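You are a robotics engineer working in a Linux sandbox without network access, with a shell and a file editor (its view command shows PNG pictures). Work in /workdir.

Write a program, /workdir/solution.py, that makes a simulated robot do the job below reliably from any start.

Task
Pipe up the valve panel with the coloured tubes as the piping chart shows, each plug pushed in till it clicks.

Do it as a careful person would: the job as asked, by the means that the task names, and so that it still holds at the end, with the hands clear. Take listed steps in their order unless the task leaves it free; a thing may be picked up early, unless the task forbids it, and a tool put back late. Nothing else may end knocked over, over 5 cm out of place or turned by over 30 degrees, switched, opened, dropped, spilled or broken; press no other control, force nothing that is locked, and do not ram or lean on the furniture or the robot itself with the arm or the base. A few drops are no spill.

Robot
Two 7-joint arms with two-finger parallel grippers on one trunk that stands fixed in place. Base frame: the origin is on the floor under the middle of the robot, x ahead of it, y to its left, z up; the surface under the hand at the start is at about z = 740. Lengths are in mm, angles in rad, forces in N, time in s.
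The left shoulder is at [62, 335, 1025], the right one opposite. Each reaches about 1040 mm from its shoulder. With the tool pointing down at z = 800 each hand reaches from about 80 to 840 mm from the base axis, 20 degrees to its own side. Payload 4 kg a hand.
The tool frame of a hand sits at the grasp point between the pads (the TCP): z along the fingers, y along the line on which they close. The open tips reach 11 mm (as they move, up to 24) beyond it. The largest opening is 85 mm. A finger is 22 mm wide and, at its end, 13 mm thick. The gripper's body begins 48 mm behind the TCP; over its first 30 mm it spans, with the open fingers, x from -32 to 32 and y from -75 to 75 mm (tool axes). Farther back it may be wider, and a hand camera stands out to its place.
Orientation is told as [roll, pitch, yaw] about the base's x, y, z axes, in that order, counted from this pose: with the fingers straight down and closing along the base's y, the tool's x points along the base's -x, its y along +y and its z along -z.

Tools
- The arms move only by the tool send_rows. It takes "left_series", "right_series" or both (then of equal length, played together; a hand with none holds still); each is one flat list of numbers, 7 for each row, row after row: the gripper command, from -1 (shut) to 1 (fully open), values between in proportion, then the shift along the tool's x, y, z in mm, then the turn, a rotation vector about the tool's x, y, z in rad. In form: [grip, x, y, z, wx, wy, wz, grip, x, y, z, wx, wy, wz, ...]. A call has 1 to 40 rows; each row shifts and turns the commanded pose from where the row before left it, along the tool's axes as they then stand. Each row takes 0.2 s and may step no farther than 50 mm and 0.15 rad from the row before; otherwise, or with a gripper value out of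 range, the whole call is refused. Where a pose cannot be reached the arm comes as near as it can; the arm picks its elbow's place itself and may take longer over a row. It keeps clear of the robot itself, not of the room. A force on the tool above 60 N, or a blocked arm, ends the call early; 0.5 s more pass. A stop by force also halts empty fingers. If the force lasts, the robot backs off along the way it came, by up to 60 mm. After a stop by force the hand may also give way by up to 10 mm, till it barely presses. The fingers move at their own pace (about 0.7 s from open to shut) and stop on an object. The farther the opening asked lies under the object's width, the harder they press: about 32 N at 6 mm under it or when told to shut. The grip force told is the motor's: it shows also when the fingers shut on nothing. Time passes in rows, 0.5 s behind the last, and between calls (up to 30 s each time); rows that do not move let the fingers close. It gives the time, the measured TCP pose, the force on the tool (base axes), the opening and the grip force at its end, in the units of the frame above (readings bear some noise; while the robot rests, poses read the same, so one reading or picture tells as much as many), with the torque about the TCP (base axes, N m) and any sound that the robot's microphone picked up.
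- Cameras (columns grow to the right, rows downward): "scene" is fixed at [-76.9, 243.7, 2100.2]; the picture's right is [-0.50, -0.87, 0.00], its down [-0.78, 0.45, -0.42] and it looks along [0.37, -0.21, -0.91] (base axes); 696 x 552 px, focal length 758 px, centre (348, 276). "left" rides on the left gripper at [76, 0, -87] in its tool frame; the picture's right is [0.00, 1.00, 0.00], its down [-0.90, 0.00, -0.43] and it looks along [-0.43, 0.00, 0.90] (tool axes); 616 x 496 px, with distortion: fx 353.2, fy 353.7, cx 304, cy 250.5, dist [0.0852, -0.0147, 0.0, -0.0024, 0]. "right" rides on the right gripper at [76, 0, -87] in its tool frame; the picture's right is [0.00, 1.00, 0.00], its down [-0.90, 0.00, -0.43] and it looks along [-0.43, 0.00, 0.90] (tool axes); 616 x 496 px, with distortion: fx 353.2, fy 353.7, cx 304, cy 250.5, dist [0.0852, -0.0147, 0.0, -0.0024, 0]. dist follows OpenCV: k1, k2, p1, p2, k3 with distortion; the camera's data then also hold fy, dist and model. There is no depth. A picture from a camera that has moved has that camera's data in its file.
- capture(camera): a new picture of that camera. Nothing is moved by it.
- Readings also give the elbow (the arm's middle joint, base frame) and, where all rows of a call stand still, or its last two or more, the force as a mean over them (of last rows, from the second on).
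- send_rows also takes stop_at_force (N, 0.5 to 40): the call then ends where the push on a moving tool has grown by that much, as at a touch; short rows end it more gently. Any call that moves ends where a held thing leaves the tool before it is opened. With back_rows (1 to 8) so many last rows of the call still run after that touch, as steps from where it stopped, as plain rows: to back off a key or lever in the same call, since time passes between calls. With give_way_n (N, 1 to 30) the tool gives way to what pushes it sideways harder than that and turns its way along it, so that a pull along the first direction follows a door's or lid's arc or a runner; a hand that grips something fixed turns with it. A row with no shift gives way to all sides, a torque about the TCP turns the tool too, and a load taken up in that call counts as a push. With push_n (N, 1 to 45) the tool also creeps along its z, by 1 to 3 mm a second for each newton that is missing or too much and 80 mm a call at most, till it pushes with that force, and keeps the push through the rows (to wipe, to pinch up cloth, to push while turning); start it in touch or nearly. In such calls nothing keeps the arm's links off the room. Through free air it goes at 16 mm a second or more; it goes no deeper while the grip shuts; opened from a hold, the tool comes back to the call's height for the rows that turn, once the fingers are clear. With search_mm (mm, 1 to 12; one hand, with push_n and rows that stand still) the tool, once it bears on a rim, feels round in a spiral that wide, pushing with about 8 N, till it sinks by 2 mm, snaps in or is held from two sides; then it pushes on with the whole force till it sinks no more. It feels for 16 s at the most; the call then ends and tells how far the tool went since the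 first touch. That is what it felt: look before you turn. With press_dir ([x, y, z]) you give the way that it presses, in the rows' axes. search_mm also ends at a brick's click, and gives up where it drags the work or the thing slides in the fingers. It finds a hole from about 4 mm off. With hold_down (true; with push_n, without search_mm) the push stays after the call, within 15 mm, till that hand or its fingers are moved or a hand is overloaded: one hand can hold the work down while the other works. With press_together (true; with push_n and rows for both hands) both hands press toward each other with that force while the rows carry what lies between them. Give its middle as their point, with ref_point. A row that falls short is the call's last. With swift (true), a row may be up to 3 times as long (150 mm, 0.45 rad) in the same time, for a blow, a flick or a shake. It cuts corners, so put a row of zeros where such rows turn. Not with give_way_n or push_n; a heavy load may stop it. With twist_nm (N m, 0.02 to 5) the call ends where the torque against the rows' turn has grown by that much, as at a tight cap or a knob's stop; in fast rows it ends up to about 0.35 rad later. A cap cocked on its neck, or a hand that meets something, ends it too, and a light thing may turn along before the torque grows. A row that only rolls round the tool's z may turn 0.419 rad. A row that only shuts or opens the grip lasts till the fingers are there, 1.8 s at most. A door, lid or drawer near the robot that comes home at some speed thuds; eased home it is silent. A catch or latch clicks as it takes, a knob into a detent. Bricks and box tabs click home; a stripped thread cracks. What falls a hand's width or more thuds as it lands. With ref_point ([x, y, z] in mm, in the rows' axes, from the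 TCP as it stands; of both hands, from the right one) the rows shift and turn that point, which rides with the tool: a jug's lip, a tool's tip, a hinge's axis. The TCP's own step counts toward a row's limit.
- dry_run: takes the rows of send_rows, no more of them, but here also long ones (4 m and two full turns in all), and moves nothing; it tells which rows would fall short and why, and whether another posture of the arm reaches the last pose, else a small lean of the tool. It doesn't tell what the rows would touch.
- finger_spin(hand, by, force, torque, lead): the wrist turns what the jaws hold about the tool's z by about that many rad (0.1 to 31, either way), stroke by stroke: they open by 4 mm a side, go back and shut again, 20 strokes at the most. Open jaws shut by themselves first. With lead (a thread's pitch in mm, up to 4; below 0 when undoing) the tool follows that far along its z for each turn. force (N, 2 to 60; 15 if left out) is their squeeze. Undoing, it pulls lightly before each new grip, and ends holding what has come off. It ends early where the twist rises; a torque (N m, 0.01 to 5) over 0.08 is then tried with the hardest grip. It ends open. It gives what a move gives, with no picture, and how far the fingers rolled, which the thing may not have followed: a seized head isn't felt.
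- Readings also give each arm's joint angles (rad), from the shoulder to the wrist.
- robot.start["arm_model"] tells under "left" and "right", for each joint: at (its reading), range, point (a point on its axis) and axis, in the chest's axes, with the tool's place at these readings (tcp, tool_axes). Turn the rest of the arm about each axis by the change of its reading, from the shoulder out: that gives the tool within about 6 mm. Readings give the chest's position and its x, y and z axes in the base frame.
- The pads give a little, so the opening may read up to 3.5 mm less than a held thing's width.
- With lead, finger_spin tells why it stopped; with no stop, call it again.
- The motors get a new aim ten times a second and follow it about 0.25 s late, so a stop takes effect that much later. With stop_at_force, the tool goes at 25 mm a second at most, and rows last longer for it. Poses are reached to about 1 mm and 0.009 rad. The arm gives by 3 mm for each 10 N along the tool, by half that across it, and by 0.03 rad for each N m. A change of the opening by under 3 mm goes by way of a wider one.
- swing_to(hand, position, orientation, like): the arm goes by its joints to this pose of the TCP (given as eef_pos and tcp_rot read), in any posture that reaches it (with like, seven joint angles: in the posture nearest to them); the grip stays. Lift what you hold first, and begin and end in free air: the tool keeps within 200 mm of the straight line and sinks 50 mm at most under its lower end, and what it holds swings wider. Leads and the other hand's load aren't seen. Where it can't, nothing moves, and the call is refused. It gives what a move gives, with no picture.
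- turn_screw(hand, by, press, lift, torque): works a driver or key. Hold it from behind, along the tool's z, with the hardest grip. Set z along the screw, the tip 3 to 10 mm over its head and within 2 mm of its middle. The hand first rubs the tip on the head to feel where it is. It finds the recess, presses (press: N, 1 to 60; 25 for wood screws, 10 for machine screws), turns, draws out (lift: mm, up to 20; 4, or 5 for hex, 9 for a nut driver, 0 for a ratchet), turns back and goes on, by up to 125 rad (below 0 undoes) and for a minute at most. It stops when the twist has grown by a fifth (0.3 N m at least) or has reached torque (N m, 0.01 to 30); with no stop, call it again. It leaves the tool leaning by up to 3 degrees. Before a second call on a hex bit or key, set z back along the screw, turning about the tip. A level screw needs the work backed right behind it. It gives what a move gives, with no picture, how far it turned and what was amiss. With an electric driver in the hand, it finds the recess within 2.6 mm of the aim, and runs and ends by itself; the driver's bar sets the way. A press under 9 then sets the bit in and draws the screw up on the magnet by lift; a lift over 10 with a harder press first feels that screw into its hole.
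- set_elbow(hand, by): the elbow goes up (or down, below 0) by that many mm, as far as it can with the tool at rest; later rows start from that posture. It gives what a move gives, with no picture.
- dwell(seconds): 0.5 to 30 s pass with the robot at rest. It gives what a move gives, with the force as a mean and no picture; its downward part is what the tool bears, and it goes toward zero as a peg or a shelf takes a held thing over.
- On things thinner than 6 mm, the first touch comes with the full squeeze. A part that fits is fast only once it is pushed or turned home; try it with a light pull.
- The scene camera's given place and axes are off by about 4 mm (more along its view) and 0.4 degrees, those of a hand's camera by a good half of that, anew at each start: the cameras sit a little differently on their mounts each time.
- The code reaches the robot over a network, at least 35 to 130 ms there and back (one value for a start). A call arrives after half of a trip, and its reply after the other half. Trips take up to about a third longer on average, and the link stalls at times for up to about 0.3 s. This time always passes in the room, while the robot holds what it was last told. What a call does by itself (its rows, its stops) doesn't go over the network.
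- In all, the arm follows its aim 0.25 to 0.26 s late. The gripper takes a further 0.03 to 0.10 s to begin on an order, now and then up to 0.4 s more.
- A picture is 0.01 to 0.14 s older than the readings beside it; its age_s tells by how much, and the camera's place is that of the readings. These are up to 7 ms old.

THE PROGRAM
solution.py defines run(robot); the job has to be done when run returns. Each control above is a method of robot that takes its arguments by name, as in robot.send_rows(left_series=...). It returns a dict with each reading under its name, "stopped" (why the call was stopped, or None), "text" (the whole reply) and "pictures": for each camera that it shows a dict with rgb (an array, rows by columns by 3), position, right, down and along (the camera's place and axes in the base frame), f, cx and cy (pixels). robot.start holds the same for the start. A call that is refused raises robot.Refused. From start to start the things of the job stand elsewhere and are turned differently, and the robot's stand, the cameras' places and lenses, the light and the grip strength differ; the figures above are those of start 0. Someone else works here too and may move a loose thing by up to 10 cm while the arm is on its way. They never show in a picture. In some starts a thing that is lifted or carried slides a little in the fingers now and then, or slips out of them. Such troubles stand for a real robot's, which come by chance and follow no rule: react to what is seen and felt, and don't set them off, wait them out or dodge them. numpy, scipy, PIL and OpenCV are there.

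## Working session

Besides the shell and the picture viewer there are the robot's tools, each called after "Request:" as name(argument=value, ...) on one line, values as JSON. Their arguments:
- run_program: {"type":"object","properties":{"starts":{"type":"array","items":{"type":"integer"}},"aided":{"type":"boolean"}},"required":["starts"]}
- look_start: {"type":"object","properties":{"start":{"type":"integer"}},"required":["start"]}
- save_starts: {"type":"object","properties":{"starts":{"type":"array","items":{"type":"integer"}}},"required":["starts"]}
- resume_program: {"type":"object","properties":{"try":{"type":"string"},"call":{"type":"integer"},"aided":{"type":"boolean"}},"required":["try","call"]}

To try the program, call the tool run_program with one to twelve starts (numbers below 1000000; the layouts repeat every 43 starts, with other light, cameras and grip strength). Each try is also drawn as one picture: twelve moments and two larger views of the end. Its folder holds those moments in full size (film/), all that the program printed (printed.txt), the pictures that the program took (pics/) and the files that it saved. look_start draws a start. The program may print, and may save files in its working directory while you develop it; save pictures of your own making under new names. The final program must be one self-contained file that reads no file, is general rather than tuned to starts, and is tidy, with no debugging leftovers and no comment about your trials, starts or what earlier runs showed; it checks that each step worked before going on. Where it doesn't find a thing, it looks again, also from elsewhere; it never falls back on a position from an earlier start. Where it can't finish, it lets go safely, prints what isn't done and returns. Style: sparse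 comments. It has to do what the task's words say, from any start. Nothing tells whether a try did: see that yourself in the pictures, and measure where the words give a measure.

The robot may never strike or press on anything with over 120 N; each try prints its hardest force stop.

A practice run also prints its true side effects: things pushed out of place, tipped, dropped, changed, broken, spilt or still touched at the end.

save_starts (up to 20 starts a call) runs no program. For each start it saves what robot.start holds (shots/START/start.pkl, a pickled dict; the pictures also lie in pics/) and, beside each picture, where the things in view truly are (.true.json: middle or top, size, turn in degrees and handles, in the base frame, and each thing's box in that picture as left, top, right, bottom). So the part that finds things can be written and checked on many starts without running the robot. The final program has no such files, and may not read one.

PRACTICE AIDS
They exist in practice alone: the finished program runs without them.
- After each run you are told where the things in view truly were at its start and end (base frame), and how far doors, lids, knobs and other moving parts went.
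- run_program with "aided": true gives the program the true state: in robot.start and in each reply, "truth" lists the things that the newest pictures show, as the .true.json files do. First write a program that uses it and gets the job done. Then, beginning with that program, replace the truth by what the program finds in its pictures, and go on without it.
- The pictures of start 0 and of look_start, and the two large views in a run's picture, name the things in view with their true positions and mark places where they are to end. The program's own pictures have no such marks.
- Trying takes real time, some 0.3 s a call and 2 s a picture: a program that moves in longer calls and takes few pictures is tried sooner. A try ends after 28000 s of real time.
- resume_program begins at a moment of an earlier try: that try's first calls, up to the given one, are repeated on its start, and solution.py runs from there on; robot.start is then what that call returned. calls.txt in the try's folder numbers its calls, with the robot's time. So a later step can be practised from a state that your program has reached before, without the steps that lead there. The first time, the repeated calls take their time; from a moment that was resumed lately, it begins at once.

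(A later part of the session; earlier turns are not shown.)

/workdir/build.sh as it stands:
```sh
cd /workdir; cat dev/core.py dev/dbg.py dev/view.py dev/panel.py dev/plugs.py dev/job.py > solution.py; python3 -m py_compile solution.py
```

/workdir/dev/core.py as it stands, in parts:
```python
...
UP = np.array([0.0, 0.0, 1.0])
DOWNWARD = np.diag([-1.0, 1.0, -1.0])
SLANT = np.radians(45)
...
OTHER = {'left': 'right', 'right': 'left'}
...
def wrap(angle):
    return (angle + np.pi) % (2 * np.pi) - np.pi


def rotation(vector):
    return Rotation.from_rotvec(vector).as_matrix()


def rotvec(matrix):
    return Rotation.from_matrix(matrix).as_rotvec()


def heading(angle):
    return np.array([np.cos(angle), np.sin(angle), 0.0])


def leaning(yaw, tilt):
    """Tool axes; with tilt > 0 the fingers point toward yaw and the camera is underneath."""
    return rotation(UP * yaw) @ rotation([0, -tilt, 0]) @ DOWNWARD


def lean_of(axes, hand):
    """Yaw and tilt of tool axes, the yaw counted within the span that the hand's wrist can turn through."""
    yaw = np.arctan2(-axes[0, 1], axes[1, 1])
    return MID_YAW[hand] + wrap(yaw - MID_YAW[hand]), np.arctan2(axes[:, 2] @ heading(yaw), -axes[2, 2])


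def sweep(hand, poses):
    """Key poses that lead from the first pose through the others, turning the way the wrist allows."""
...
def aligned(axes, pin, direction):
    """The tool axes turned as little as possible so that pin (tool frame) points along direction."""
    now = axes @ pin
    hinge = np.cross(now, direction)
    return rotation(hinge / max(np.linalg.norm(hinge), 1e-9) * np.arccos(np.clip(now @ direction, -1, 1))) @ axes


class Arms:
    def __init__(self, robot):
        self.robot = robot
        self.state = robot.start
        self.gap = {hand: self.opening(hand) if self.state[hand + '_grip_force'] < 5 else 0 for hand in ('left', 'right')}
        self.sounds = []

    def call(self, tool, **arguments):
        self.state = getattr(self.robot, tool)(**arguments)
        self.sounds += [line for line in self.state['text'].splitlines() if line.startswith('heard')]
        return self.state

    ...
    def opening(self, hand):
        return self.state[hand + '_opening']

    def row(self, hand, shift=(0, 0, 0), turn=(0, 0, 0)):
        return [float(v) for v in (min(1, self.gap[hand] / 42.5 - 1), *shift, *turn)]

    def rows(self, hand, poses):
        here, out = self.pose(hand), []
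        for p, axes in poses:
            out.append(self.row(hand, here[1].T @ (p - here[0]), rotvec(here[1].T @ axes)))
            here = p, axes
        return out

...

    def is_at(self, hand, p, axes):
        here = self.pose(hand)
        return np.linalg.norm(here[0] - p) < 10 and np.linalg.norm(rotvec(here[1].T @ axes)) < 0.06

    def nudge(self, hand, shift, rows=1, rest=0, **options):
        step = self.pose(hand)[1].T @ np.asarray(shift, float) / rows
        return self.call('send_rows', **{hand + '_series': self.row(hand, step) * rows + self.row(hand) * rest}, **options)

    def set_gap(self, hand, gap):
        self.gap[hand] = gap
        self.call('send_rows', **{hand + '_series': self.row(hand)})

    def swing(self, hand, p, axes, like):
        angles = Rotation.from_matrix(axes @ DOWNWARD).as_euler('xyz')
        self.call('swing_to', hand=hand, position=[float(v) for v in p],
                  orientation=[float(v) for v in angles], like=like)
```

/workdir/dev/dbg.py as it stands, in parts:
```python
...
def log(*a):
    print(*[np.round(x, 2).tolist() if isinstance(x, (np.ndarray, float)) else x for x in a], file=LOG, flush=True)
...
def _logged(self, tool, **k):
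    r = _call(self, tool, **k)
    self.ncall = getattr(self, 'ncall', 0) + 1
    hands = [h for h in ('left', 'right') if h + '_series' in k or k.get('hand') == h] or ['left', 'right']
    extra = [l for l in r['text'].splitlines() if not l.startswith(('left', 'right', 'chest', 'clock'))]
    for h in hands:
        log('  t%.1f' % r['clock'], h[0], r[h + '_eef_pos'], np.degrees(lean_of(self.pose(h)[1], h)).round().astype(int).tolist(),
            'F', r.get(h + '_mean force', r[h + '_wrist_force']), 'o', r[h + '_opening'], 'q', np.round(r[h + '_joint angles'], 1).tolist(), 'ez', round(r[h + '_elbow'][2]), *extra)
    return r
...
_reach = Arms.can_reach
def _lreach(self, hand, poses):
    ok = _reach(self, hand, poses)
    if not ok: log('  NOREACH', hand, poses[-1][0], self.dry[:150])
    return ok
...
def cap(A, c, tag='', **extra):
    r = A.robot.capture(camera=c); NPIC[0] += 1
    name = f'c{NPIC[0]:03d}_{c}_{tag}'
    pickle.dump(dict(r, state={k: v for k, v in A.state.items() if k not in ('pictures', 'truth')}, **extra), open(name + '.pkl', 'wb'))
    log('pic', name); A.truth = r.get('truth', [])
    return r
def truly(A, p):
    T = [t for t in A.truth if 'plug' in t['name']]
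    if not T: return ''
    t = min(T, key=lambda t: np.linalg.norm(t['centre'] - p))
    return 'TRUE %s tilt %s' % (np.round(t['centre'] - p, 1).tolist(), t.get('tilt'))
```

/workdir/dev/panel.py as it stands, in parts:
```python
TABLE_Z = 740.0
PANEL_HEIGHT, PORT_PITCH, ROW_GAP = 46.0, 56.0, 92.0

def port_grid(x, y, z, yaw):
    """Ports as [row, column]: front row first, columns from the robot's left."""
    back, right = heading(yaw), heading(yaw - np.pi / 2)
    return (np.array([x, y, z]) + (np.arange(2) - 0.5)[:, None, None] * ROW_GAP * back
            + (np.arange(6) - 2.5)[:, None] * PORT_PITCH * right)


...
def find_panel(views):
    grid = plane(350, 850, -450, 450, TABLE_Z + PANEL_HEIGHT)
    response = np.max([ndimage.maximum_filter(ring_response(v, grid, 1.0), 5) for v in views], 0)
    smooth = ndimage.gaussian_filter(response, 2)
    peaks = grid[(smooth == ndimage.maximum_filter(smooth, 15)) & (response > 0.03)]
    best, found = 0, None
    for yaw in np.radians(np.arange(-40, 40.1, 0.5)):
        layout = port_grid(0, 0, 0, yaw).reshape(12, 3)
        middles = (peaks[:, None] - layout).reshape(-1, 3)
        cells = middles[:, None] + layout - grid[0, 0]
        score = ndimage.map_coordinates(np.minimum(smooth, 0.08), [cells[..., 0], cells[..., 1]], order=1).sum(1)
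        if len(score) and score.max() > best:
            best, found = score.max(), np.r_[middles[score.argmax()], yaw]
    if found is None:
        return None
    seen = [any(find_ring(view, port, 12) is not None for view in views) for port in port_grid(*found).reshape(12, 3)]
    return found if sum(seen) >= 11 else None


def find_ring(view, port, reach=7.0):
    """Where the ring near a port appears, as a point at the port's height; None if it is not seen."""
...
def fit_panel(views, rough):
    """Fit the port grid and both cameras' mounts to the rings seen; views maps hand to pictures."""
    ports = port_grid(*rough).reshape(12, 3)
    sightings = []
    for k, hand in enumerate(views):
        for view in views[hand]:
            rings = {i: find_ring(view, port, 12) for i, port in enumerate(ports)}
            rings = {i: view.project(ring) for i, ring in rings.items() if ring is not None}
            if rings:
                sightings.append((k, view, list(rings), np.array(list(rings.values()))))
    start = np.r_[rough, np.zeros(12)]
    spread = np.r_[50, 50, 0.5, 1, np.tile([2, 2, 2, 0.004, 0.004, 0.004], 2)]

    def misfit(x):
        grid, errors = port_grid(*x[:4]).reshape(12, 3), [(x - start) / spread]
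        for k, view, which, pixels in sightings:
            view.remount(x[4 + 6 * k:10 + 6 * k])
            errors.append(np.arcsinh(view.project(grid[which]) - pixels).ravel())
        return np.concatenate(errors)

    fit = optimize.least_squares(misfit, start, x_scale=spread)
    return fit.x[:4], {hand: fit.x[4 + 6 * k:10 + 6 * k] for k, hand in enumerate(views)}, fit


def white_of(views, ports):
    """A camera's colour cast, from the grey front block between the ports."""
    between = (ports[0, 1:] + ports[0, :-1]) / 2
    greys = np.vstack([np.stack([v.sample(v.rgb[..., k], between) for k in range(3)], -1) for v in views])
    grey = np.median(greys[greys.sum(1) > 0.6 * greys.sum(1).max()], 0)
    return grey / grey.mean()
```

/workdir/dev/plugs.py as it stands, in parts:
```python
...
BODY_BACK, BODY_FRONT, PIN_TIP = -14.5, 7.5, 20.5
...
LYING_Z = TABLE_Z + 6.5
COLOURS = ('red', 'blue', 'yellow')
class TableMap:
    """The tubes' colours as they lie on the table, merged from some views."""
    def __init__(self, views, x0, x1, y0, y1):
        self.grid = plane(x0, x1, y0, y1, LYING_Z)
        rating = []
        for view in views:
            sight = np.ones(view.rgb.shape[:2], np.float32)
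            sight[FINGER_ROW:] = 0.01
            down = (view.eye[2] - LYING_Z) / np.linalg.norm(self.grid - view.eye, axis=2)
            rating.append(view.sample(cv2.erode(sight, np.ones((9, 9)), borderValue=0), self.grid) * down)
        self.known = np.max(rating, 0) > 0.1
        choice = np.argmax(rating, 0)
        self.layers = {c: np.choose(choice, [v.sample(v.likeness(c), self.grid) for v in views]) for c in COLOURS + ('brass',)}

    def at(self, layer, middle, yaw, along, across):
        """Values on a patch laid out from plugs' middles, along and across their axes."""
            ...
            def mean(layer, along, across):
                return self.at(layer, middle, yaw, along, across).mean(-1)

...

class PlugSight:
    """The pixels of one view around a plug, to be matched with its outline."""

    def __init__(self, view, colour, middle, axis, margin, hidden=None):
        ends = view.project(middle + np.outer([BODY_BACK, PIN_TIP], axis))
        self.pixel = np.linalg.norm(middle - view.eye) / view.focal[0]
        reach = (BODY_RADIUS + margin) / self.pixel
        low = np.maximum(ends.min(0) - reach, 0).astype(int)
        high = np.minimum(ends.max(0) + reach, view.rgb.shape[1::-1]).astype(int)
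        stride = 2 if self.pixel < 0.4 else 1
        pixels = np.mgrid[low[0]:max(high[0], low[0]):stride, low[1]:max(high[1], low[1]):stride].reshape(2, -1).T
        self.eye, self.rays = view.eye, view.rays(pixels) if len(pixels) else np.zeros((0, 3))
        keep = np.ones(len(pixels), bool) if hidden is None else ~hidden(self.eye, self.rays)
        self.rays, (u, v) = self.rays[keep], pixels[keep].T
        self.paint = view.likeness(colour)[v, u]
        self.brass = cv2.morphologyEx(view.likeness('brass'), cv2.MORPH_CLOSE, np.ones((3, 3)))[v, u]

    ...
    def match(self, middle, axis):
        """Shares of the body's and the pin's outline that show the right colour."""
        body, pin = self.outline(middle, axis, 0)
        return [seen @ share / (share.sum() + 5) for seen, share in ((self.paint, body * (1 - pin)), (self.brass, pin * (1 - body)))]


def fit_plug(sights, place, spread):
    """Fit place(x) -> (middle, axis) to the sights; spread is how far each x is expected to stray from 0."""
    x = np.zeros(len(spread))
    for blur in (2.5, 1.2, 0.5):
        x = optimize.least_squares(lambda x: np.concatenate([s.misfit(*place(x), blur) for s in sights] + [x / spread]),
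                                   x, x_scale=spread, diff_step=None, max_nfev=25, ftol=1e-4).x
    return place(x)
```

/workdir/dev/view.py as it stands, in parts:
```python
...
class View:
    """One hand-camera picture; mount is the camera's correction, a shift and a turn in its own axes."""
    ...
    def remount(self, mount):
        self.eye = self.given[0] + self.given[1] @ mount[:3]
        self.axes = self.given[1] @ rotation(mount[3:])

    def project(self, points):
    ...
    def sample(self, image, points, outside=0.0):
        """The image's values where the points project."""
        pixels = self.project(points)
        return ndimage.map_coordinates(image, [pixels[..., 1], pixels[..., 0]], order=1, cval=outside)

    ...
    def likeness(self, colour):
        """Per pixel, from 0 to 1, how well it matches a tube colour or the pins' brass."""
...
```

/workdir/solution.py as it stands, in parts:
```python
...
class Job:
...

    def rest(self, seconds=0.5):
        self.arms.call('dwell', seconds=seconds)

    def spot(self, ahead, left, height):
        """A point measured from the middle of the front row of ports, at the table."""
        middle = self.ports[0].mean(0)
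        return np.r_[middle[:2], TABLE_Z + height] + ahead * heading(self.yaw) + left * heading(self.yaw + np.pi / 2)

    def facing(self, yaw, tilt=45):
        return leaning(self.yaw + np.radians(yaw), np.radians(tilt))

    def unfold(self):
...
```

View /workdir/v/a.png

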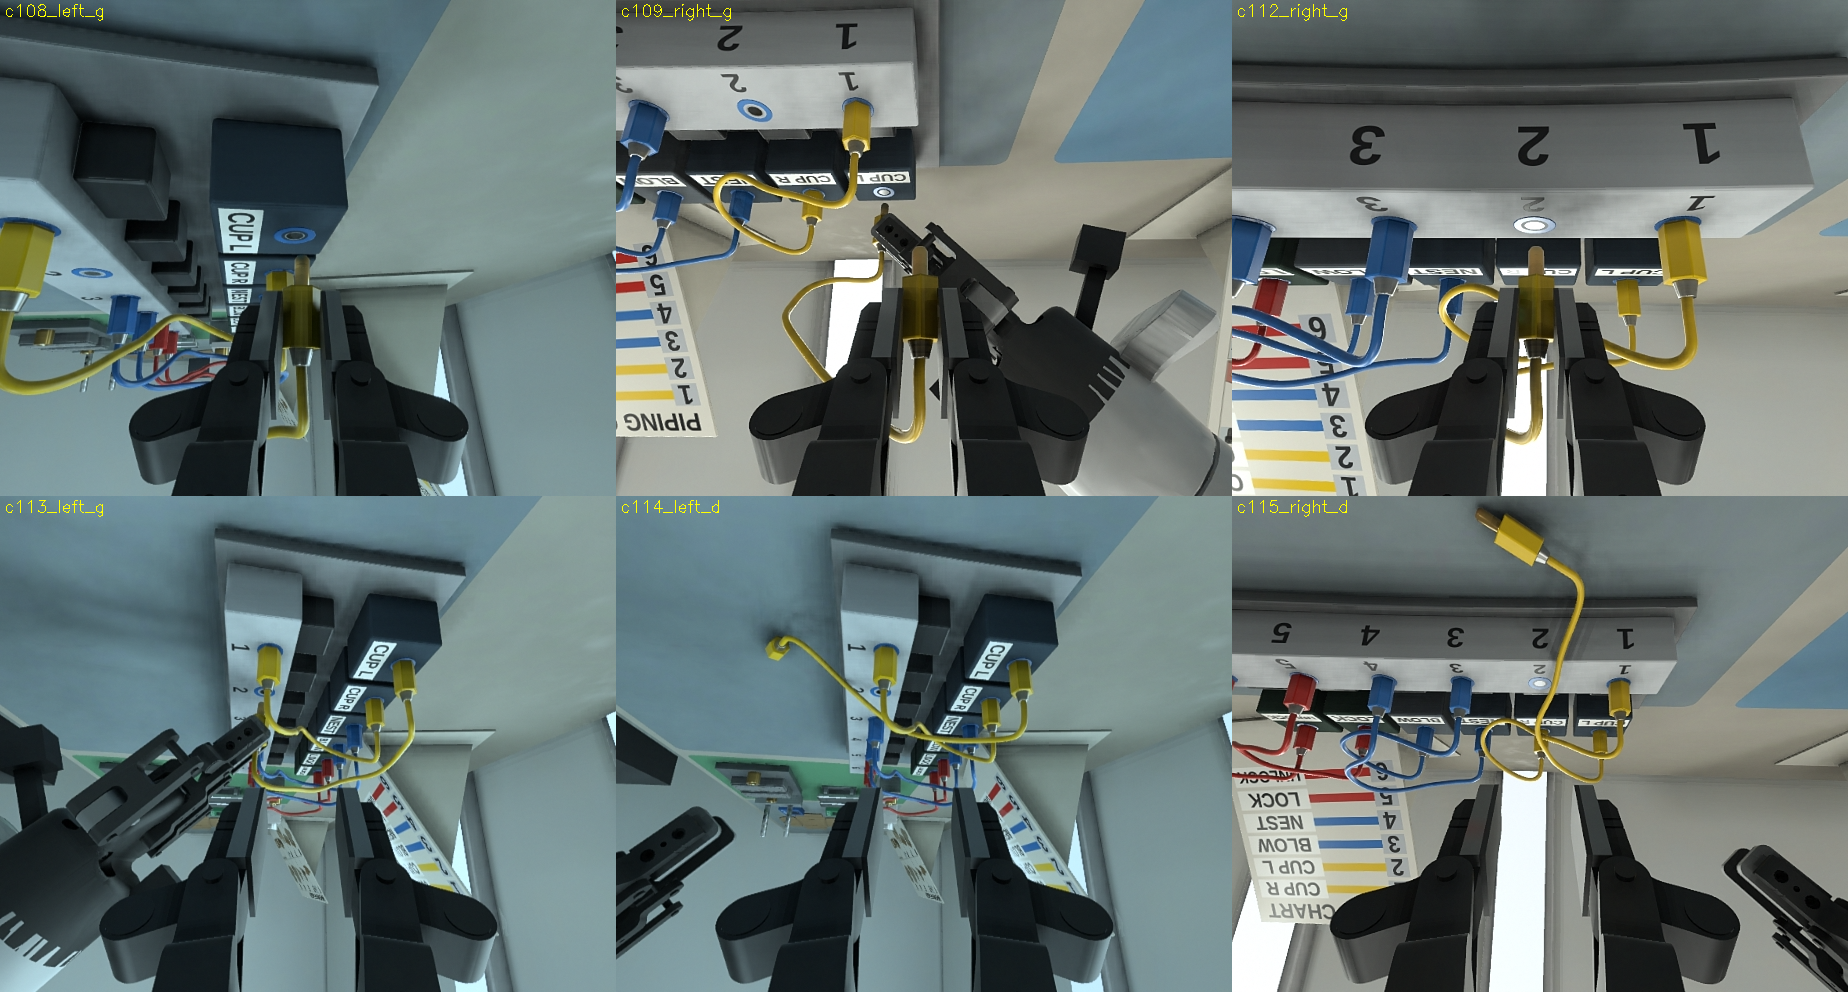

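```bash
cd /workdir && python3 - <<'E'
s=open('dev/core.py').read()
a=s.index('    def rows(self'); b=s.index('    def is_at(')
s=s[:a]+'''    def plan(self, paths, step, turn):
        """Rows that lead one hand or both through their poses in step, easing in and out."""
        legs = {}
        for hand, poses in paths.items():
            keys = [self.pose(hand)] + sweep(hand, [self.pose(hand)] + list(poses))
            cost = [max(np.linalg.norm(b[0] - a[0]) / step, np.linalg.norm(rotvec(a[1].T @ b[1])) / turn, 1e-3)
                    for a, b in zip(keys, keys[1:])]
            legs[hand] = keys, np.r_[0, np.cumsum(cost)]
        longest = max(marks[-1] for _, marks in legs.values())
        n = int(np.ceil(longest)) + (4 if longest > 1 else 0)
        pace = np.minimum(1, np.minimum(np.arange(n) + 0.5, n - 0.5 - np.arange(n)) / 4)
        series = {}
        for hand, (keys, marks) in legs.items():
            here, series[hand + '_series'] = keys[0], []
            for at in np.cumsum(pace) / pace.sum() * marks[-1]:
                i = min(np.searchsorted(marks, at), len(keys) - 1)
                f = (at - marks[i - 1]) / (marks[i] - marks[i - 1])
                (p0, a0), (p1, a1) = keys[i - 1], keys[i]
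                p, axes = p0 + (p1 - p0) * f, a0 @ rotation(rotvec(a0.T @ a1) * f)
                series[hand + '_series'] += self.row(hand, here[1].T @ (p - here[0]), rotvec(here[1].T @ axes))
                here = p, axes
        return series

    def can_reach(self, **paths):
        try:
            self.dry = self.robot.dry_run(**self.plan(paths, 90, 0.35))['text']  #D
            return 'every row is in reach' in self.dry  #D
            return 'every row is in reach' in self.robot.dry_run(**self.plan(paths, 90, 0.35))['text']
        except self.robot.Refused as refusal:
            self.dry = str(refusal)  #D
            return False

    def move(self, step=36.0, **paths):
        """Move if the whole way is in reach; tell whether the hands have arrived."""
        if not self.can_reach(**paths):
            return False
        series = self.plan(paths, step, min(0.125, step / 220))
        for i in range(0, max(map(len, series.values())), 280):
            if self.call('send_rows', **{name: rows[i:i + 280] for name, rows in series.items()})['stopped']:
                return False
        return all(self.is_at(hand, *poses[-1]) for hand, poses in paths.items())

'''+s[b:]
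s=s.replace('''    def swing(self, hand, p, axes, like):
        angles = Rotation.from_matrix(axes @ DOWNWARD).as_euler('xyz')
        self.call('swing_to', hand=hand, position=[float(v) for v in p],
                  orientation=[float(v) for v in angles], like=like)
''','''    def rest(self, seconds=0.5):
        self.call('dwell', seconds=seconds)

    def swing(self, hand, p, axes, like):
        angles = Rotation.from_matrix(axes @ DOWNWARD).as_euler('xyz')
        try:
            self.call('swing_to', hand=hand, position=p.tolist(), orientation=angles.tolist(), like=like)
        except self.robot.Refused:
            return False
        return self.is_at(hand, p, axes)
''')
s=s.replace('''        self.gap = {hand: self.opening(hand) if self.state[hand + '_grip_force'] < 5 else 0 for hand in ('left', 'right')}
''','''        self.gap = {hand: self.opening(hand) for hand in OTHER}
''')
s=s.replace('''    def row(self''','''    def force(self, hand):
        return np.array(self.state.get(hand + '_mean force', self.state[hand + '_wrist_force']))

    def row(self''')
open('dev/core.py','w').write(s)

s=open('dev/dbg.py').read()
s=s.replace('''def _lreach(self, hand, poses):
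    ok = _reach(self, hand, poses)
    if not ok: log('  NOREACH', hand, poses[-1][0], self.dry[:150])''','''def _lreach(self, **paths):
    ok = _reach(self, **paths)
    if not ok: log('NOREACH', *[x for h, p in paths.items() for x in (h, p[-1][0].round(), np.degrees(lean_of(p[-1][1], h)).round())], self.dry[:150])''')
s=s.replace("    for h in hands:\n","    if r['stopped'] and 'as much as was asked' not in r['stopped']: log('STOP t%.0f' % r['clock'], r['stopped'][:160])\n    if 'heard' in r['text'] and 'snap' not in r['text']: log('SOUND t%.0f' % r['clock'], *[l for l in extra if 'heard' in l])\n    if tool == 'dwell': hands = hands[:1]\n    for h in hands:\n")
open('dev/dbg.py','w').write(s)

s=open('dev/panel.py').read()
s=s.replace("def port_grid(x, y, z, yaw):","def port_grid(x, y, yaw):").replace("np.array([x, y, z])","np.array([x, y, TABLE_Z + PANEL_HEIGHT])")
s=s.replace("layout = port_grid(0, 0, 0, yaw).reshape(12, 3)\n        middles = (peaks[:, None] - layout).reshape(-1, 3)\n        cells = middles[:, None] + layout - grid[0, 0]","layout = port_grid(0, 0, yaw).reshape(12, 3)[:, :2]\n        middles = (peaks[:, None, :2] - layout).reshape(-1, 2)\n        cells = middles[:, None] + layout - grid[0, 0, :2]")
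a=s.index("    start = np.r_[rough"); b=s.index("def white_of")
s=s[:a]+'''    mount_error, reading_error = np.repeat([2.0, 0.004], 3), np.repeat([0.7, 0.002], 3)
    spread = np.r_[50, 50, 1, np.tile(mount_error, 2), np.tile(reading_error, len(sightings))]

    def misfit(x):
        grid, errors, offsets = port_grid(*(rough + x[:3])).reshape(12, 3), [x / spread], x[3:].reshape(-1, 6)
        for i, (k, view, which, pixels) in enumerate(sightings):
            view.remount(offsets[k] + offsets[2 + i])
            errors.append(np.arcsinh((view.project(grid[which]) - pixels) / 0.5).ravel())
        return np.concatenate(errors)

    x = optimize.least_squares(misfit, np.zeros(len(spread)), x_scale=spread).x
    return rough + x[:3], dict(zip(views, x[3:15].reshape(2, 6)))


'''+s[b:]
open('dev/panel.py','w').write(s)

s=open('dev/plugs.py').read()
s=s.replace("margin, hidden=None):","margin, hidden=None, before=None):")
s=s.replace('''        self.rays, (u, v)''','''        if before is not None:
            clutter = cv2.dilate(np.maximum(before.likeness(colour), before.likeness('brass')), np.ones((3, 3)))
            keep &= clutter[pixels[:, 1], pixels[:, 0]] < 0.3
        self.rays, (u, v)''')
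s=s.replace("diff_step=None, ","")
s=s.replace('''

class PlugSight:''','''
    def strands(self, colour):
        """(point, yaw) along the lying tubes of this colour."""
        paint = self.layers[colour]
        points = self.grid[::2, ::2][paint[::2, ::2] > 0.6]
        if not len(points):
            return []
        yaw = np.radians(np.arange(0, 180, 7.5))[:, None]
        along = np.arange(-18, 19, 4)
        score = self.at(paint, points, yaw, along, [0]).mean(-1) - self.at(paint, points, yaw, along, [-5, 5]).mean(-1)
        return [(p, yaw[i, 0]) for p, i, best in zip(points, score.argmax(0), score.max(0)) if best > 0.6]

    def crowding(self, middle, yaw, along, across):
        """How much of the two patches where fingers would land is covered by tubes."""
        return self.at(self.anything, middle, np.array(yaw), along, np.r_[-across, across]).mean()


class PlugSight:''')
s=s.replace("for c in COLOURS + ('brass',)}\n","for c in COLOURS + ('brass',)}\n        self.anything = np.max(list(self.layers.values()), 0)\n")
open('dev/plugs.py','w').write(s)
E
cat > dev/job.py <<'E'


# Tool frame: the pin's direction in a slanted grip, and where the plug's middle sits.
PIN = np.array([np.sin(SLANT), 0.0, np.cos(SLANT)])
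TABLE_GRIP = np.array([1.3, 0.0, 27.2])
AIR_GRIP = np.array([4.8, 0.0, 25.4])
OPEN = 26.0
# The gripper's outline as (half width, half thickness, z), with the fingers at OPEN.
GRIPPER = ((27, 11, 24), (29, 12, -5), (46, 13, -28), (54, 20, -45), (68, 20, -70), (45, 45, -80), (45, 45, -130), (50, 50, -200))
PARK = {'left': (np.array([480.0, 330.0, 1080.0]), leaning(np.radians(-80), SLANT)),
        'right': (np.array([500.0, -330.0, 1080.0]), leaning(np.radians(-40), np.radians(20)))}
POSTURE = {'left': [-0.5, 0.4, 0, 1.8, -0.8, 1.3, -1.0], 'right': [0.3, 0.3, 0, 1.6, 0.3, 1.1, 1.9]}
CHART = [('yellow', 1), ('yellow', 0), ('blue', 3), ('blue', 2), ('red', 4), ('red', 5)]


class Setback(Exception):
    pass


def holding(middle, axes, grip):
    """The tool pose at which a plug gripped at grip (tool frame) has its middle at middle."""
    return middle - axes @ grip, axes


def raised(pose, height):
    return np.r_[pose[0][:2], max(pose[0][2], TABLE_Z + height)], pose[1]


def finger_mask(pose, middle):
    """A test for rays that meet a finger of the hand at pose before they get to middle."""
    def hidden(eye, rays):
        origin, d = (eye - pose[0]) @ pose[1], rays @ pose[1] + 1e-9
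        hit = np.zeros(len(rays), bool)
        for side in (-1, 1):
            a, b = (([-11.5, 6.5 * side, -60] - origin) / d, ([11.5, 22 * side, 24.5] - origin) / d)
            enter, leave = np.minimum(a, b).max(1), np.maximum(a, b).min(1)
            hit |= (enter < leave) & (enter < rays @ (middle - eye) + 3)
        return hit
    return hidden


class Job:
    def __init__(self, robot):
        self.robot = robot
        self.arms = Arms(robot)
        self.mount = {hand: np.zeros(6) for hand in OTHER}
        self.white = {hand: np.ones(3) for hand in OTHER}
        self.grip = {}
        self.pin = {}
        self.failed_picks = []

    def view(self, hand, tag=''):
        picture = cap(self.arms, hand, tag, mount=self.mount[hand], white=self.white[hand], ports=getattr(self, 'ports', None), grip=dict(self.grip))['pictures'][hand]
        return View(picture, self.mount[hand], self.white[hand])

    def spot(self, ahead, left, height):
        """A point measured from the middle of the front row of ports, at the table."""
        middle = self.ports[0].mean(0)
        return np.r_[middle[:2], TABLE_Z + height] + ahead * heading(self.yaw) + left * heading(self.yaw + np.pi / 2)

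    def facing(self, yaw, tilt=45):
        return leaning(self.yaw + np.radians(yaw), np.radians(tilt))

    def holds(self, hand):
        return hand in self.grip and 10.5 < self.arms.opening(hand) < 17

    def check_grips(self):
        for hand in self.grip:
            if not self.holds(hand):
                raise Setback(f'the {hand} hand has no plug')

    def move(self, step=36.0, **paths):
        arrived = self.arms.move(step, **paths)
        self.check_grips()
        if not arrived:
            raise Setback('a move did not get there')

    def take(self, hand, grip):
        self.arms.set_gap(hand, 0)
        self.grip[hand], self.pin[hand] = grip, PIN
        self.check_grips()

    def let_go(self, hand, back=45):
        self.grip.pop(hand, None)
        self.arms.set_gap(hand, max(OPEN, self.arms.gap[hand]))
        p, axes = self.arms.pose(hand)
        self.arms.move(18, **{hand: [(p - back * axes[:, 2], axes)]})

    def carrying(self, hand, middle, axes):
        """The pose near axes at which the hand's plug stands upright at middle."""
        return holding(middle, aligned(axes, self.pin[hand], -UP), self.grip[hand])

    def park(self, hand):
        arms = self.arms
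        arms.move(**{hand: [raised(arms.pose(hand), 290)]})
        return arms.move(**{hand: [PARK[hand]]}) or arms.swing(hand, *PARK[hand], POSTURE[hand])

    def unfold(self):
        arms = self.arms
        arms.gap = dict.fromkeys(OTHER, OPEN)
        arms.move(**{hand: [raised(arms.pose(hand), 360)] for hand in OTHER})
        for hand in ('right', 'left'):
            p, axes = PARK[hand]
            if not any(arms.swing(hand, p + shift, axes, POSTURE[hand]) for shift in ([0, 0, 0], [50, 0, 50], [-40, 0, 80])):
                raise Setback(f'the {hand} arm cannot get into its working posture')

    def survey(self):
        arms, views = self.arms, {hand: [] for hand in OTHER}

        def look(hand, p, axes):
            if arms.move(**{hand: [(p, axes)]}):
                arms.rest()
                views[hand].append(self.view(hand, 's'))

        rough = None
        for x, y, yaw, tilt in ((560, 50, -90, 0), (510, 0, -180, -20), (510, 130, -180, -20), (510, -130, -180, -20), (600, 0, -180, -20)):
            look('left', np.array([x, y, 1080.0]), leaning(*np.radians([yaw, tilt])))
            rough = find_panel(views['left']) if len(views['left']) > 1 else None
            if rough is not None:
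                break
        if rough is None:
            raise Setback('the valve panel is not in sight')
        self.ports, self.yaw = port_grid(*rough), rough[2]
        look('left', self.spot(10, 20, 130), self.facing(-270, -35))
        look('left', self.spot(-10, 60, 170), self.facing(-180, -25))
        look('left', self.spot(30, 110, 150), self.facing(-80, 30))
        self.park('left')
        look('right', self.spot(20, -30, 200), self.facing(-90, -15))
        look('right', self.spot(-10, -30, 130), self.facing(-170, -35))
        look('right', self.spot(20, 0, 230), self.facing(-10, 0))
        look('right', self.spot(-20, 0, 115), self.facing(-10, 35))
        self.park('right')
        panel, self.mount = fit_panel(views, rough)
        self.ports, self.yaw = port_grid(*panel), panel[2]
        self.white = {hand: white_of(views[hand], self.ports) for hand in OTHER}
        log('panel', panel, self.mount['left'] * [1, 1, 1, 57, 57, 57], self.mount['right'] * [1, 1, 1, 57, 57, 57], [len(v) for v in views.values()])  #D

    def meets_panel(self, pose, narrower=0.0):
        hull = np.array([[s * thick, t * (wide - narrower), z] for wide, thick, z in GRIPPER for s in (-1, 1) for t in (-1, 1)])
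        ahead, left, height = ((pose[0] + hull @ pose[1].T - self.spot(0, 0, 0)) @ rotation(UP * self.yaw)).T
        return np.any((abs(left) < 180) & (((ahead > -42) & (height < 12)) | ((ahead > -33) & (height < 50)) | ((ahead > -14) & (height < 125))))

    def scan_table(self, sideways):
        views = []
        for left in sideways:
            if any(self.arms.move(left=[(self.spot(ahead, left, 350), self.facing(-180, tilt))]) for ahead, tilt in ((-160, 0), (-100, 8))):
                self.arms.rest()
                views.append(self.view('left', 't'))
        if not views:
            raise Setback('the table cannot be viewed')
        x, y, _ = self.spot(0, 0, 0)
        return TableMap(views, x - 350, x + 150, y - 450, y + 450)

    def slant_pose(self, middle, yaw):
        return holding(np.r_[middle[:2], LYING_Z], leaning(yaw + np.pi, -SLANT), TABLE_GRIP)

    def slant_cost(self, table, middle, yaw):
        if self.meets_panel(self.slant_pose(middle, yaw)):
            return np.inf
        tried = sum(np.linalg.norm(middle - p) < 15 for p in self.failed_picks)
        return table.crowding(middle, yaw, np.arange(-20, 0, 1.5), np.arange(11, 28, 1.5)) + 0.03 * tried

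    def descend(self, pose):
        """Bring the left hand's fingertips down until they touch the table."""
        p, axes = pose
        self.move(left=[(p + 40 * UP, axes), (p + 16 * UP, axes)])
        self.arms.nudge('left', p - 3 * UP - self.arms.pose('left')[0], rows=6, stop_at_force=2.5)
        height = self.arms.pose('left')[0][2] - p[2]
        log('touch', height)  #D
        if height > 7:
            raise Setback('the fingers came down on something')
        self.arms.nudge('left', UP)

    def lift(self, toward, tilt):
        """Lift the left hand's tube clear of the table, moving over its far end."""
        p, axes = self.arms.pose('left')
        self.move(20, left=[(p + 60 * UP, axes)])
        for share in (1, 0.6, 0.3, 0):
            top = np.r_[p[:2], TABLE_Z + 300] + share * toward
            top[0] = np.clip(top[0], self.spot(-170, 0, 0)[0], self.spot(-90, 0, 0)[0])
            path = [(top, leaning(lean_of(axes, 'left')[0], tilt))]
            if self.arms.can_reach(left=path):
                return self.move(25, left=path)

    def pick_plug(self, colour, middle, yaw):
        """Grip a lying plug at a slant, leaning back over its tube; False if it is out of reach."""
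        p, axes = self.slant_pose(middle, yaw)
        above = p + 70 * UP - 45 * heading(yaw)
        path = [(above + 100 * UP, axes), (above, axes)]
        if not self.arms.can_reach(left=path + [(p, axes)]):
            return False
        self.failed_picks.append(middle)
        self.move(left=path)
        self.arms.rest()
        view = self.view('left', 'p')
        table = TableMap([view], middle[0] - 70, middle[0] + 70, middle[1] - 70, middle[1] + 70)
        near = [(m, y) for m, y, _ in table.plugs(colour) if np.linalg.norm(m - middle) < 20 and abs(wrap(y - yaw)) < 0.5]
        if not near:
            raise Setback('the plug is no longer where it lay')
        middle, yaw = min(near, key=lambda plug: np.linalg.norm(plug[0] - middle))
        sight = PlugSight(view, colour, middle, heading(yaw), 5)
        middle, axis = fit_plug([sight], lambda x: (middle + [x[0], x[1], 0], heading(yaw + x[2])), np.array([2, 2, 0.05]))
        yaw = np.arctan2(axis[1], axis[0])
        log('close', middle, np.degrees(yaw), np.array(sight.match(middle, axis)), 'cost', self.slant_cost(table, middle, yaw), truly(self.arms, middle))  #D
        if self.meets_panel(self.slant_pose(middle, yaw), 3):
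            raise Setback('the plug lies too near the panel')
        self.descend(self.slant_pose(middle, yaw))
        self.take('left', TABLE_GRIP)
        self.lift(-200 * axis, -0.2)
        self.failed_picks.pop()
        return True

    def pinch_options(self, table, colour):
        """(cost, pose) of upright pinches on a tube, best near one of its ends."""
        plugs = [m for m, _, _ in table.plugs(colour)]
        options = []
        for point, yaw in table.strands(colour):
            from_plug = min([np.linalg.norm(point - m) for m in plugs], default=100)
            cost = (table.crowding(point, yaw, np.arange(-13, 14, 2), np.arange(5, 22, 1.5)) + abs(from_plug - 45) / 3000
                    + 0.02 * sum(np.linalg.norm(point - p) < 15 for p in self.failed_picks))
            yaw = min((yaw, yaw + np.pi), key=lambda a: abs(wrap(a + np.radians(120))))
            away = rotation(heading(yaw) * 0.2 * np.sign(np.sin(yaw - self.yaw)) * -1)
            for extra, axes in ((0, leaning(yaw, 0)), (0.01, away @ leaning(yaw, 0))):
                pose = np.r_[point[:2], TABLE_Z + 100 * extra + 0.5] - 24 * axes[:, 2], axes
                if not self.meets_panel(pose, 6):
                    options.append((cost + extra, point, pose))
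                    break
        return sorted(options, key=lambda option: option[0])

    def pinch_tube(self, colour, point, pose):
        """Lift a tube whose plugs are hemmed in by the tube itself; False if it is out of reach."""
        arms = self.arms
        p, axes = pose
        above = p + 90 * UP - 25 * axes[:, 0]
        if not arms.can_reach(left=[(above + 90 * UP, axes), (above, axes), pose]):
            return False
        self.failed_picks.append(point)
        arms.gap['left'] = 14
        self.move(left=[(above + 90 * UP, axes), (above, axes)])
        arms.rest()
        table = TableMap([self.view('left', 'n')], point[0] - 70, point[0] + 70, point[1] - 70, point[1] + 70)
        near = [option for option in self.pinch_options(table, colour)
                if np.linalg.norm(option[1] - point) < 10 and np.linalg.norm(rotvec(axes.T @ option[2][1])) < 0.5]
        if not near:
            raise Setback('the tube is no longer where it lay')
        self.descend(near[0][2])
        arms.set_gap('left', 0)
        log('pinch', near[0][1], arms.opening('left'))  #D
        self.lift(np.r_[0, self.spot(0, 0, 0)[1] - p[1], 0].clip(-150, 150), 0)
        if arms.opening('left') < 0.8:
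            raise Setback('the tube is not in the fingers')
        return True

    def pick(self, colour):
        """Lift a tube of this colour with the left hand, if possible by a plug."""
        for sideways, limit in (([0], 0.04), ([130, -130], 0.15)):
            table = self.scan_table(sideways)
            plugs = sorted(((self.slant_cost(table, m, yaw), m, yaw) for m, yaw, _ in table.plugs(colour)), key=lambda plug: plug[0])
            pinches = self.pinch_options(table, colour) if limit > 0.1 else []
            log('plugs', *[np.r_[c, m[:2], np.degrees(yaw)] for c, m, yaw in plugs], 'pinch', *[np.r_[c, m[:2]] for c, m, _ in pinches[:1]])  #D
            if pinches:
                limit = min(limit, pinches[0][0] + 0.06)
            if any(self.pick_plug(colour, m, yaw) for cost, m, yaw in plugs if cost < limit):
                return
            if any(self.pinch_tube(colour, point, pose) for _, point, pose in pinches[:60:6]):
                return
        raise Setback(f'no {colour} tube can be picked up')

    def find_hanging(self, colour, around, span):
        """The middle of the plug that hangs near around, or None."""
        views = [self.view(hand, 'h') for hand in OTHER]
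        volume = around + np.mgrid[-span[0]:span[0]:3, -span[0]:span[0]:3, -span[1]:span[1]:3].reshape(3, -1).T
        volume = volume[(volume[:, 2] > TABLE_Z + 30) & ((volume - self.spot(0, 0, 0)) @ heading(self.yaw) < -25)]
        score = 1
        for view in views:
            size = 4 * view.focal[0] / np.linalg.norm(around - view.eye)
            score = score * view.sample(ndimage.gaussian_filter(view.likeness(colour), size), volume)
        middle = volume[score.argmax()] - 3.5 * UP
        sights = [PlugSight(v, colour, middle, -UP, 10) for v in views]
        middle, axis = fit_plug(sights, lambda x: (middle + x, -UP), np.full(3, 5.0))
        body, pin = np.array([sight.match(middle, axis) for sight in sights]).T
        log('hanging', middle, float(score.max()), body, pin, truly(self.arms, middle))  #D
        return middle if body.min() > 0.45 and pin.max() > 0.35 else None

    def settled_plug(self, colour, around, span):
        last, misses = None, 0
        for _ in range(14):
            self.arms.rest(0.5 if last is None else 1.1)
            self.check_grips()
            middle = self.find_hanging(colour, around, span)
            misses += middle is None
            if misses > 3:
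                break
            if middle is not None and last is not None and np.linalg.norm(middle - last) < 2:
                return (middle + last) / 2
            last = middle
        raise Setback('no plug hangs still under the hand')

    def hand_over(self, colour, giver):
        """The giver lets the tube's free end hang, and the other hand takes that plug in the air."""
        arms, taker = self.arms, OTHER[giver]
        yaw = {'left': -80, 'right': 10}
        place = np.maximum(self.spot(-105, 60, 85), [400, 40, 0])
        if giver in self.grip:
            tilt = 33 if giver == 'left' else 20
            over = place + 195 * UP - (50 if giver == 'left' else 35) * heading(self.yaw + np.radians(yaw[giver]))
            self.move(25, **{giver: [holding(over, self.facing(yaw[giver], tilt), self.grip[giver])]})
        else:
            self.move(25, **{giver: [(place + 250 * UP, self.facing(yaw[giver], 0))]})
            place = place + 40 * UP
        axes = self.facing(yaw[taker])
        back = -heading(self.yaw + np.radians(yaw[taker]))
        arms.gap[taker] = 44
        watch = holding(place + 85 * back + 40 * UP - 15 * axes[:, 1], axes, AIR_GRIP)
        self.move(**{taker: [(watch[0] + 60 * UP + [0, 120 if taker == 'left' else -140, 0], axes), watch]})
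        arms.rest(1)
        middle = self.find_hanging(colour, place, (70, 70))
        if middle is None:
            middle = self.settled_plug(colour, place, (90, 90))
        self.move(**{taker: [holding(middle + 50 * back + 15 * UP, axes, AIR_GRIP)]})
        middle = self.settled_plug(colour, middle, (40, 20))
        self.move(15, **{taker: [holding(middle + 25 * back, axes, AIR_GRIP), holding(middle, axes, AIR_GRIP)]})
        self.take(taker, AIR_GRIP)

    def port_yaw(self, hand, port):
        if hand == 'left':
            return -80
        return np.clip(np.degrees(np.arctan2(port[1] + 335, port[0] - 62)) - 45, -20, 0)

    def watch_pose(self, hand, port):
        """Where a hand's camera sees the other hand's pin over this port from the side."""
        yaw, side = (-75, -25) if hand == 'left' else (self.port_yaw(hand, port), 40)
        axes = self.facing(yaw)
        return holding(port + 105 * UP - 138 * heading(self.yaw + np.radians(yaw)) + side * axes[:, 1], axes, AIR_GRIP)

    def centred(self, view, port):
        """Shift the view so that the port's ring, or failing that its neighbours, appear where they should."""
        for ports in ([port], self.ports.reshape(12, 3)[np.linalg.norm(self.ports.reshape(12, 3) - port, axis=1) < 120]):
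            shifts = [view.project(ring) - view.project(p) for p in ports for ring in [find_ring(view, p)] if ring is not None]
            if shifts:
                self.shifts.append(np.median(shifts, 0).round(1).tolist() + [len(ports)])  #D
                view.centre = view.centre + np.median(shifts, 0)
                break
        return view

    def gauge(self, hand, colour, port, before):
        """Measure the plug in the hand against the port's ring with both cameras."""
        self.arms.rest()
        self.check_grips()
        p, axes = self.arms.pose(hand)
        grip, pin = self.grip[hand], self.pin[hand]
        self.shifts = []  #D
        views = [self.centred(self.view(camera, 'g'), port) for camera in (hand, OTHER[hand])]
        middle, axis = p + axes @ grip, axes @ pin
        sights = [PlugSight(view, colour, middle, axis, 10, finger_mask((p, axes), middle), background)
                  for view, background in zip(views, (None, before))]

        def place(x):
            return middle + x[:3], axes @ rotation([0, x[3], 0]) @ pin

        found, lean = fit_plug(sights, place, np.array([1.5, 1.5, 1.5, 0.03]))
        free = np.arctan2(*(lean @ axes)[::2]) - SLANT  #D
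        if lean @ axis > np.cos(0.07):
            found, lean = fit_plug(sights, lambda x: place(np.r_[x, 0]), np.full(3, 1.5))
        self.grip[hand], self.pin[hand] = (found - p) @ axes, lean @ axes
        log('gauge tip', found + PIN_TIP * lean - port, 'grip', self.grip[hand], 'turn', round(np.degrees(free)), self.shifts, np.array([s.match(found, lean) for s in sights]).ravel(), truly(self.arms, found))  #D
        return np.linalg.norm((found + PIN_TIP * lean - port)[:2]) + 25 * np.linalg.norm(axis - lean)

    def depth(self, hand, port):
        p, axes = self.arms.pose(hand)
        return port[2] + PIN_TIP - (p + axes @ self.grip[hand])[2]

    def press(self, hand, port):
        """Push down step by step, yielding sideways, until the plug clicks or will go no farther."""
        arms = self.arms
        heard = len(arms.sounds)
        clicked = False
        for _ in range(16):
            force = arms.force(hand)
            log('   tip', [0, 0, -round(self.depth(hand, port), 1)])  #D
            if clicked or force[2] > 19 or (force[2] > 9 and self.depth(hand, port) < 4):
                break
            arms.nudge(hand, np.r_[0.5 * force[:2], -2.5], rest=3)
            self.check_grips()
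            clicked = any('snap' in sound for sound in arms.sounds[heard:])
        if clicked:
            arms.nudge(hand, np.r_[0.5 * force[:2], -2.0], rest=3)
        log('INSERT', hand, arms.sounds[heard:])  #D
        arms.nudge(hand, 0.7 * arms.force(hand), rest=2)
        return clicked

    def insert(self, hand, colour, port, before):
        arms = self.arms
        axes = self.facing(self.port_yaw(hand, port))
        ahead = heading(lean_of(axes, hand)[0])
        for probe in (0, 0, 3, -3, 6, -6):
            self.move(20, **{hand: [self.carrying(hand, port + (PIN_TIP + 13) * UP, axes)]})
            for _ in range(3):
                error = self.gauge(hand, colour, port, before)
                self.move(**{hand: [self.carrying(hand, port + (PIN_TIP + 9) * UP, axes)]})
                if error < 2:
                    break
            arms.nudge(hand, probe * ahead - 9 * UP, rows=3, rest=3)
            for regrip in range(3):
                if self.press(hand, port):
                    return self.let_go(hand)
                if self.depth(hand, port) < 4.5 or regrip == 2:
                    break
                # The fingertips have met the block before the click: grip higher.
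                arms.set_gap(hand, 22)
                arms.nudge(hand, 4 * UP, rest=1)
                self.take(hand, self.grip[hand] + 4 * PIN)
            arms.nudge(hand, (self.depth(hand, port) + 10) * UP, rows=4)
            self.check_grips()
        self.fumbled = hand
        raise Setback('the plug does not click in')

    def bring(self, front, rear):
        """With a plug in each hand, bring the left one over the rear port and the right one to watch."""
        left, right = self.facing(-80), self.facing(self.port_yaw('right', front))
        p, axes = self.arms.pose('right')
        high = np.r_[(p + axes @ self.grip['right'])[:2], TABLE_Z + 230]
        watch = self.watch_pose('right', rear)
        self.move(25, left=[self.carrying('left', high + rear - front, left)],
                  right=[self.carrying('right', high - 25 * heading(self.yaw), right)])
        self.move(25, left=[self.carrying('left', rear + 184 * UP, left)], right=[raised(watch, 250)])
        self.move(25, left=[self.carrying('left', rear + 80 * UP, left)], right=[watch])

    def unplug(self, port):
        pose = holding(port + 7.5 * UP, self.facing(-80), TABLE_GRIP)
        outside = pose[0] - 50 * pose[1][:, 2], pose[1]
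        self.arms.gap['left'] = 30
        self.move(left=[raised(outside, 290), outside])
        self.move(12, left=[pose])
        self.take('left', TABLE_GRIP)
        self.arms.nudge('left', 30 * UP, rows=8)
        self.seated = False
        self.move(20, left=[raised(self.arms.pose('left'), 330)])

    def regroup(self, front):
        """After a setback: free the hands that hold no plug and get everything up into clear air."""
        arms = self.arms
        if self.seated and self.holds('right'):
            arms.move(20, right=[raised(arms.pose('right'), 125)])
            arms.move(20, right=[self.carrying('right', front - 70 * heading(self.yaw) - 10 * UP, arms.pose('right')[1])])
            self.let_go('right')
        if all(map(self.holds, OTHER)):
            arms.move(25, **{hand: [raised(arms.pose(hand), 250)] for hand in OTHER})
            self.let_go(self.fumbled, 70)
        for hand in OTHER:
            if not self.holds(hand):
                self.let_go(hand)
                self.park(hand)
        for hand in self.grip:
            arms.move(20, **{hand: [raised(arms.pose(hand), 320)]})

    def connect(self, colour, front, rear):
        self.seated, self.fumbled, self.failed_picks = False, 'right', []
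        for _ in range(10):
            try:
                if self.seated:
                    self.unplug(rear)
                if not self.grip:
                    self.pick(colour)
                if 'right' not in self.grip:
                    self.hand_over(colour, 'left')
                if 'left' not in self.grip:
                    self.let_go('left')
                    self.park('left')
                    self.move(20, right=[raised(self.arms.pose('right'), 290)])
                    self.hand_over(colour, 'right')
                self.bring(front, rear)
                self.arms.rest()
                self.insert('left', colour, rear, self.view('right', 'b'))
                self.seated = True
                p, axes = self.arms.pose('left')
                self.move(25, left=[(p - 50 * axes[:, 2], axes), self.watch_pose('left', front)])
                self.move(25, right=[self.carrying('right', front + 90 * UP, self.facing(self.port_yaw('right', front)))])
                self.arms.rest()
                self.insert('right', colour, front, self.view('left', 'b'))
                p, axes = self.arms.pose('right')
                self.arms.move(right=[(p - 70 * axes[:, 2], axes)])
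                self.view('right', 'd')  #D
                self.park('right')
                self.arms.move(left=[raised(self.arms.pose('left'), 290)])
                return True
            except Setback as setback:
                log('SETBACK t%.0f' % self.arms.state['clock'], setback, [self.arms.opening(h) for h in OTHER])  #D
                cap(self.arms, 'scene', 'x')  #D
                self.regroup(front)
        return False


def run(robot):
    job = Job(robot)
    job.unfold()
    job.survey()
    for column in sorted(range(6), key=lambda k: -CHART[k][1]):
        colour, rear = CHART[column]
        log('=== TUBE', column + 1, colour, 't%.0f' % job.arms.state['clock'])  #D
        if not job.connect(colour, job.ports[0, column], job.ports[1, rear]):
            print('FAILED', column + 1)
            break
    job.park('left')
    job.arms.move(right=[(job.spot(-90, 0, 220), job.facing(0, 20))])  #D
    job.view('right', 'e')  #D
E
sh build.sh
```

```text
(no output)
```

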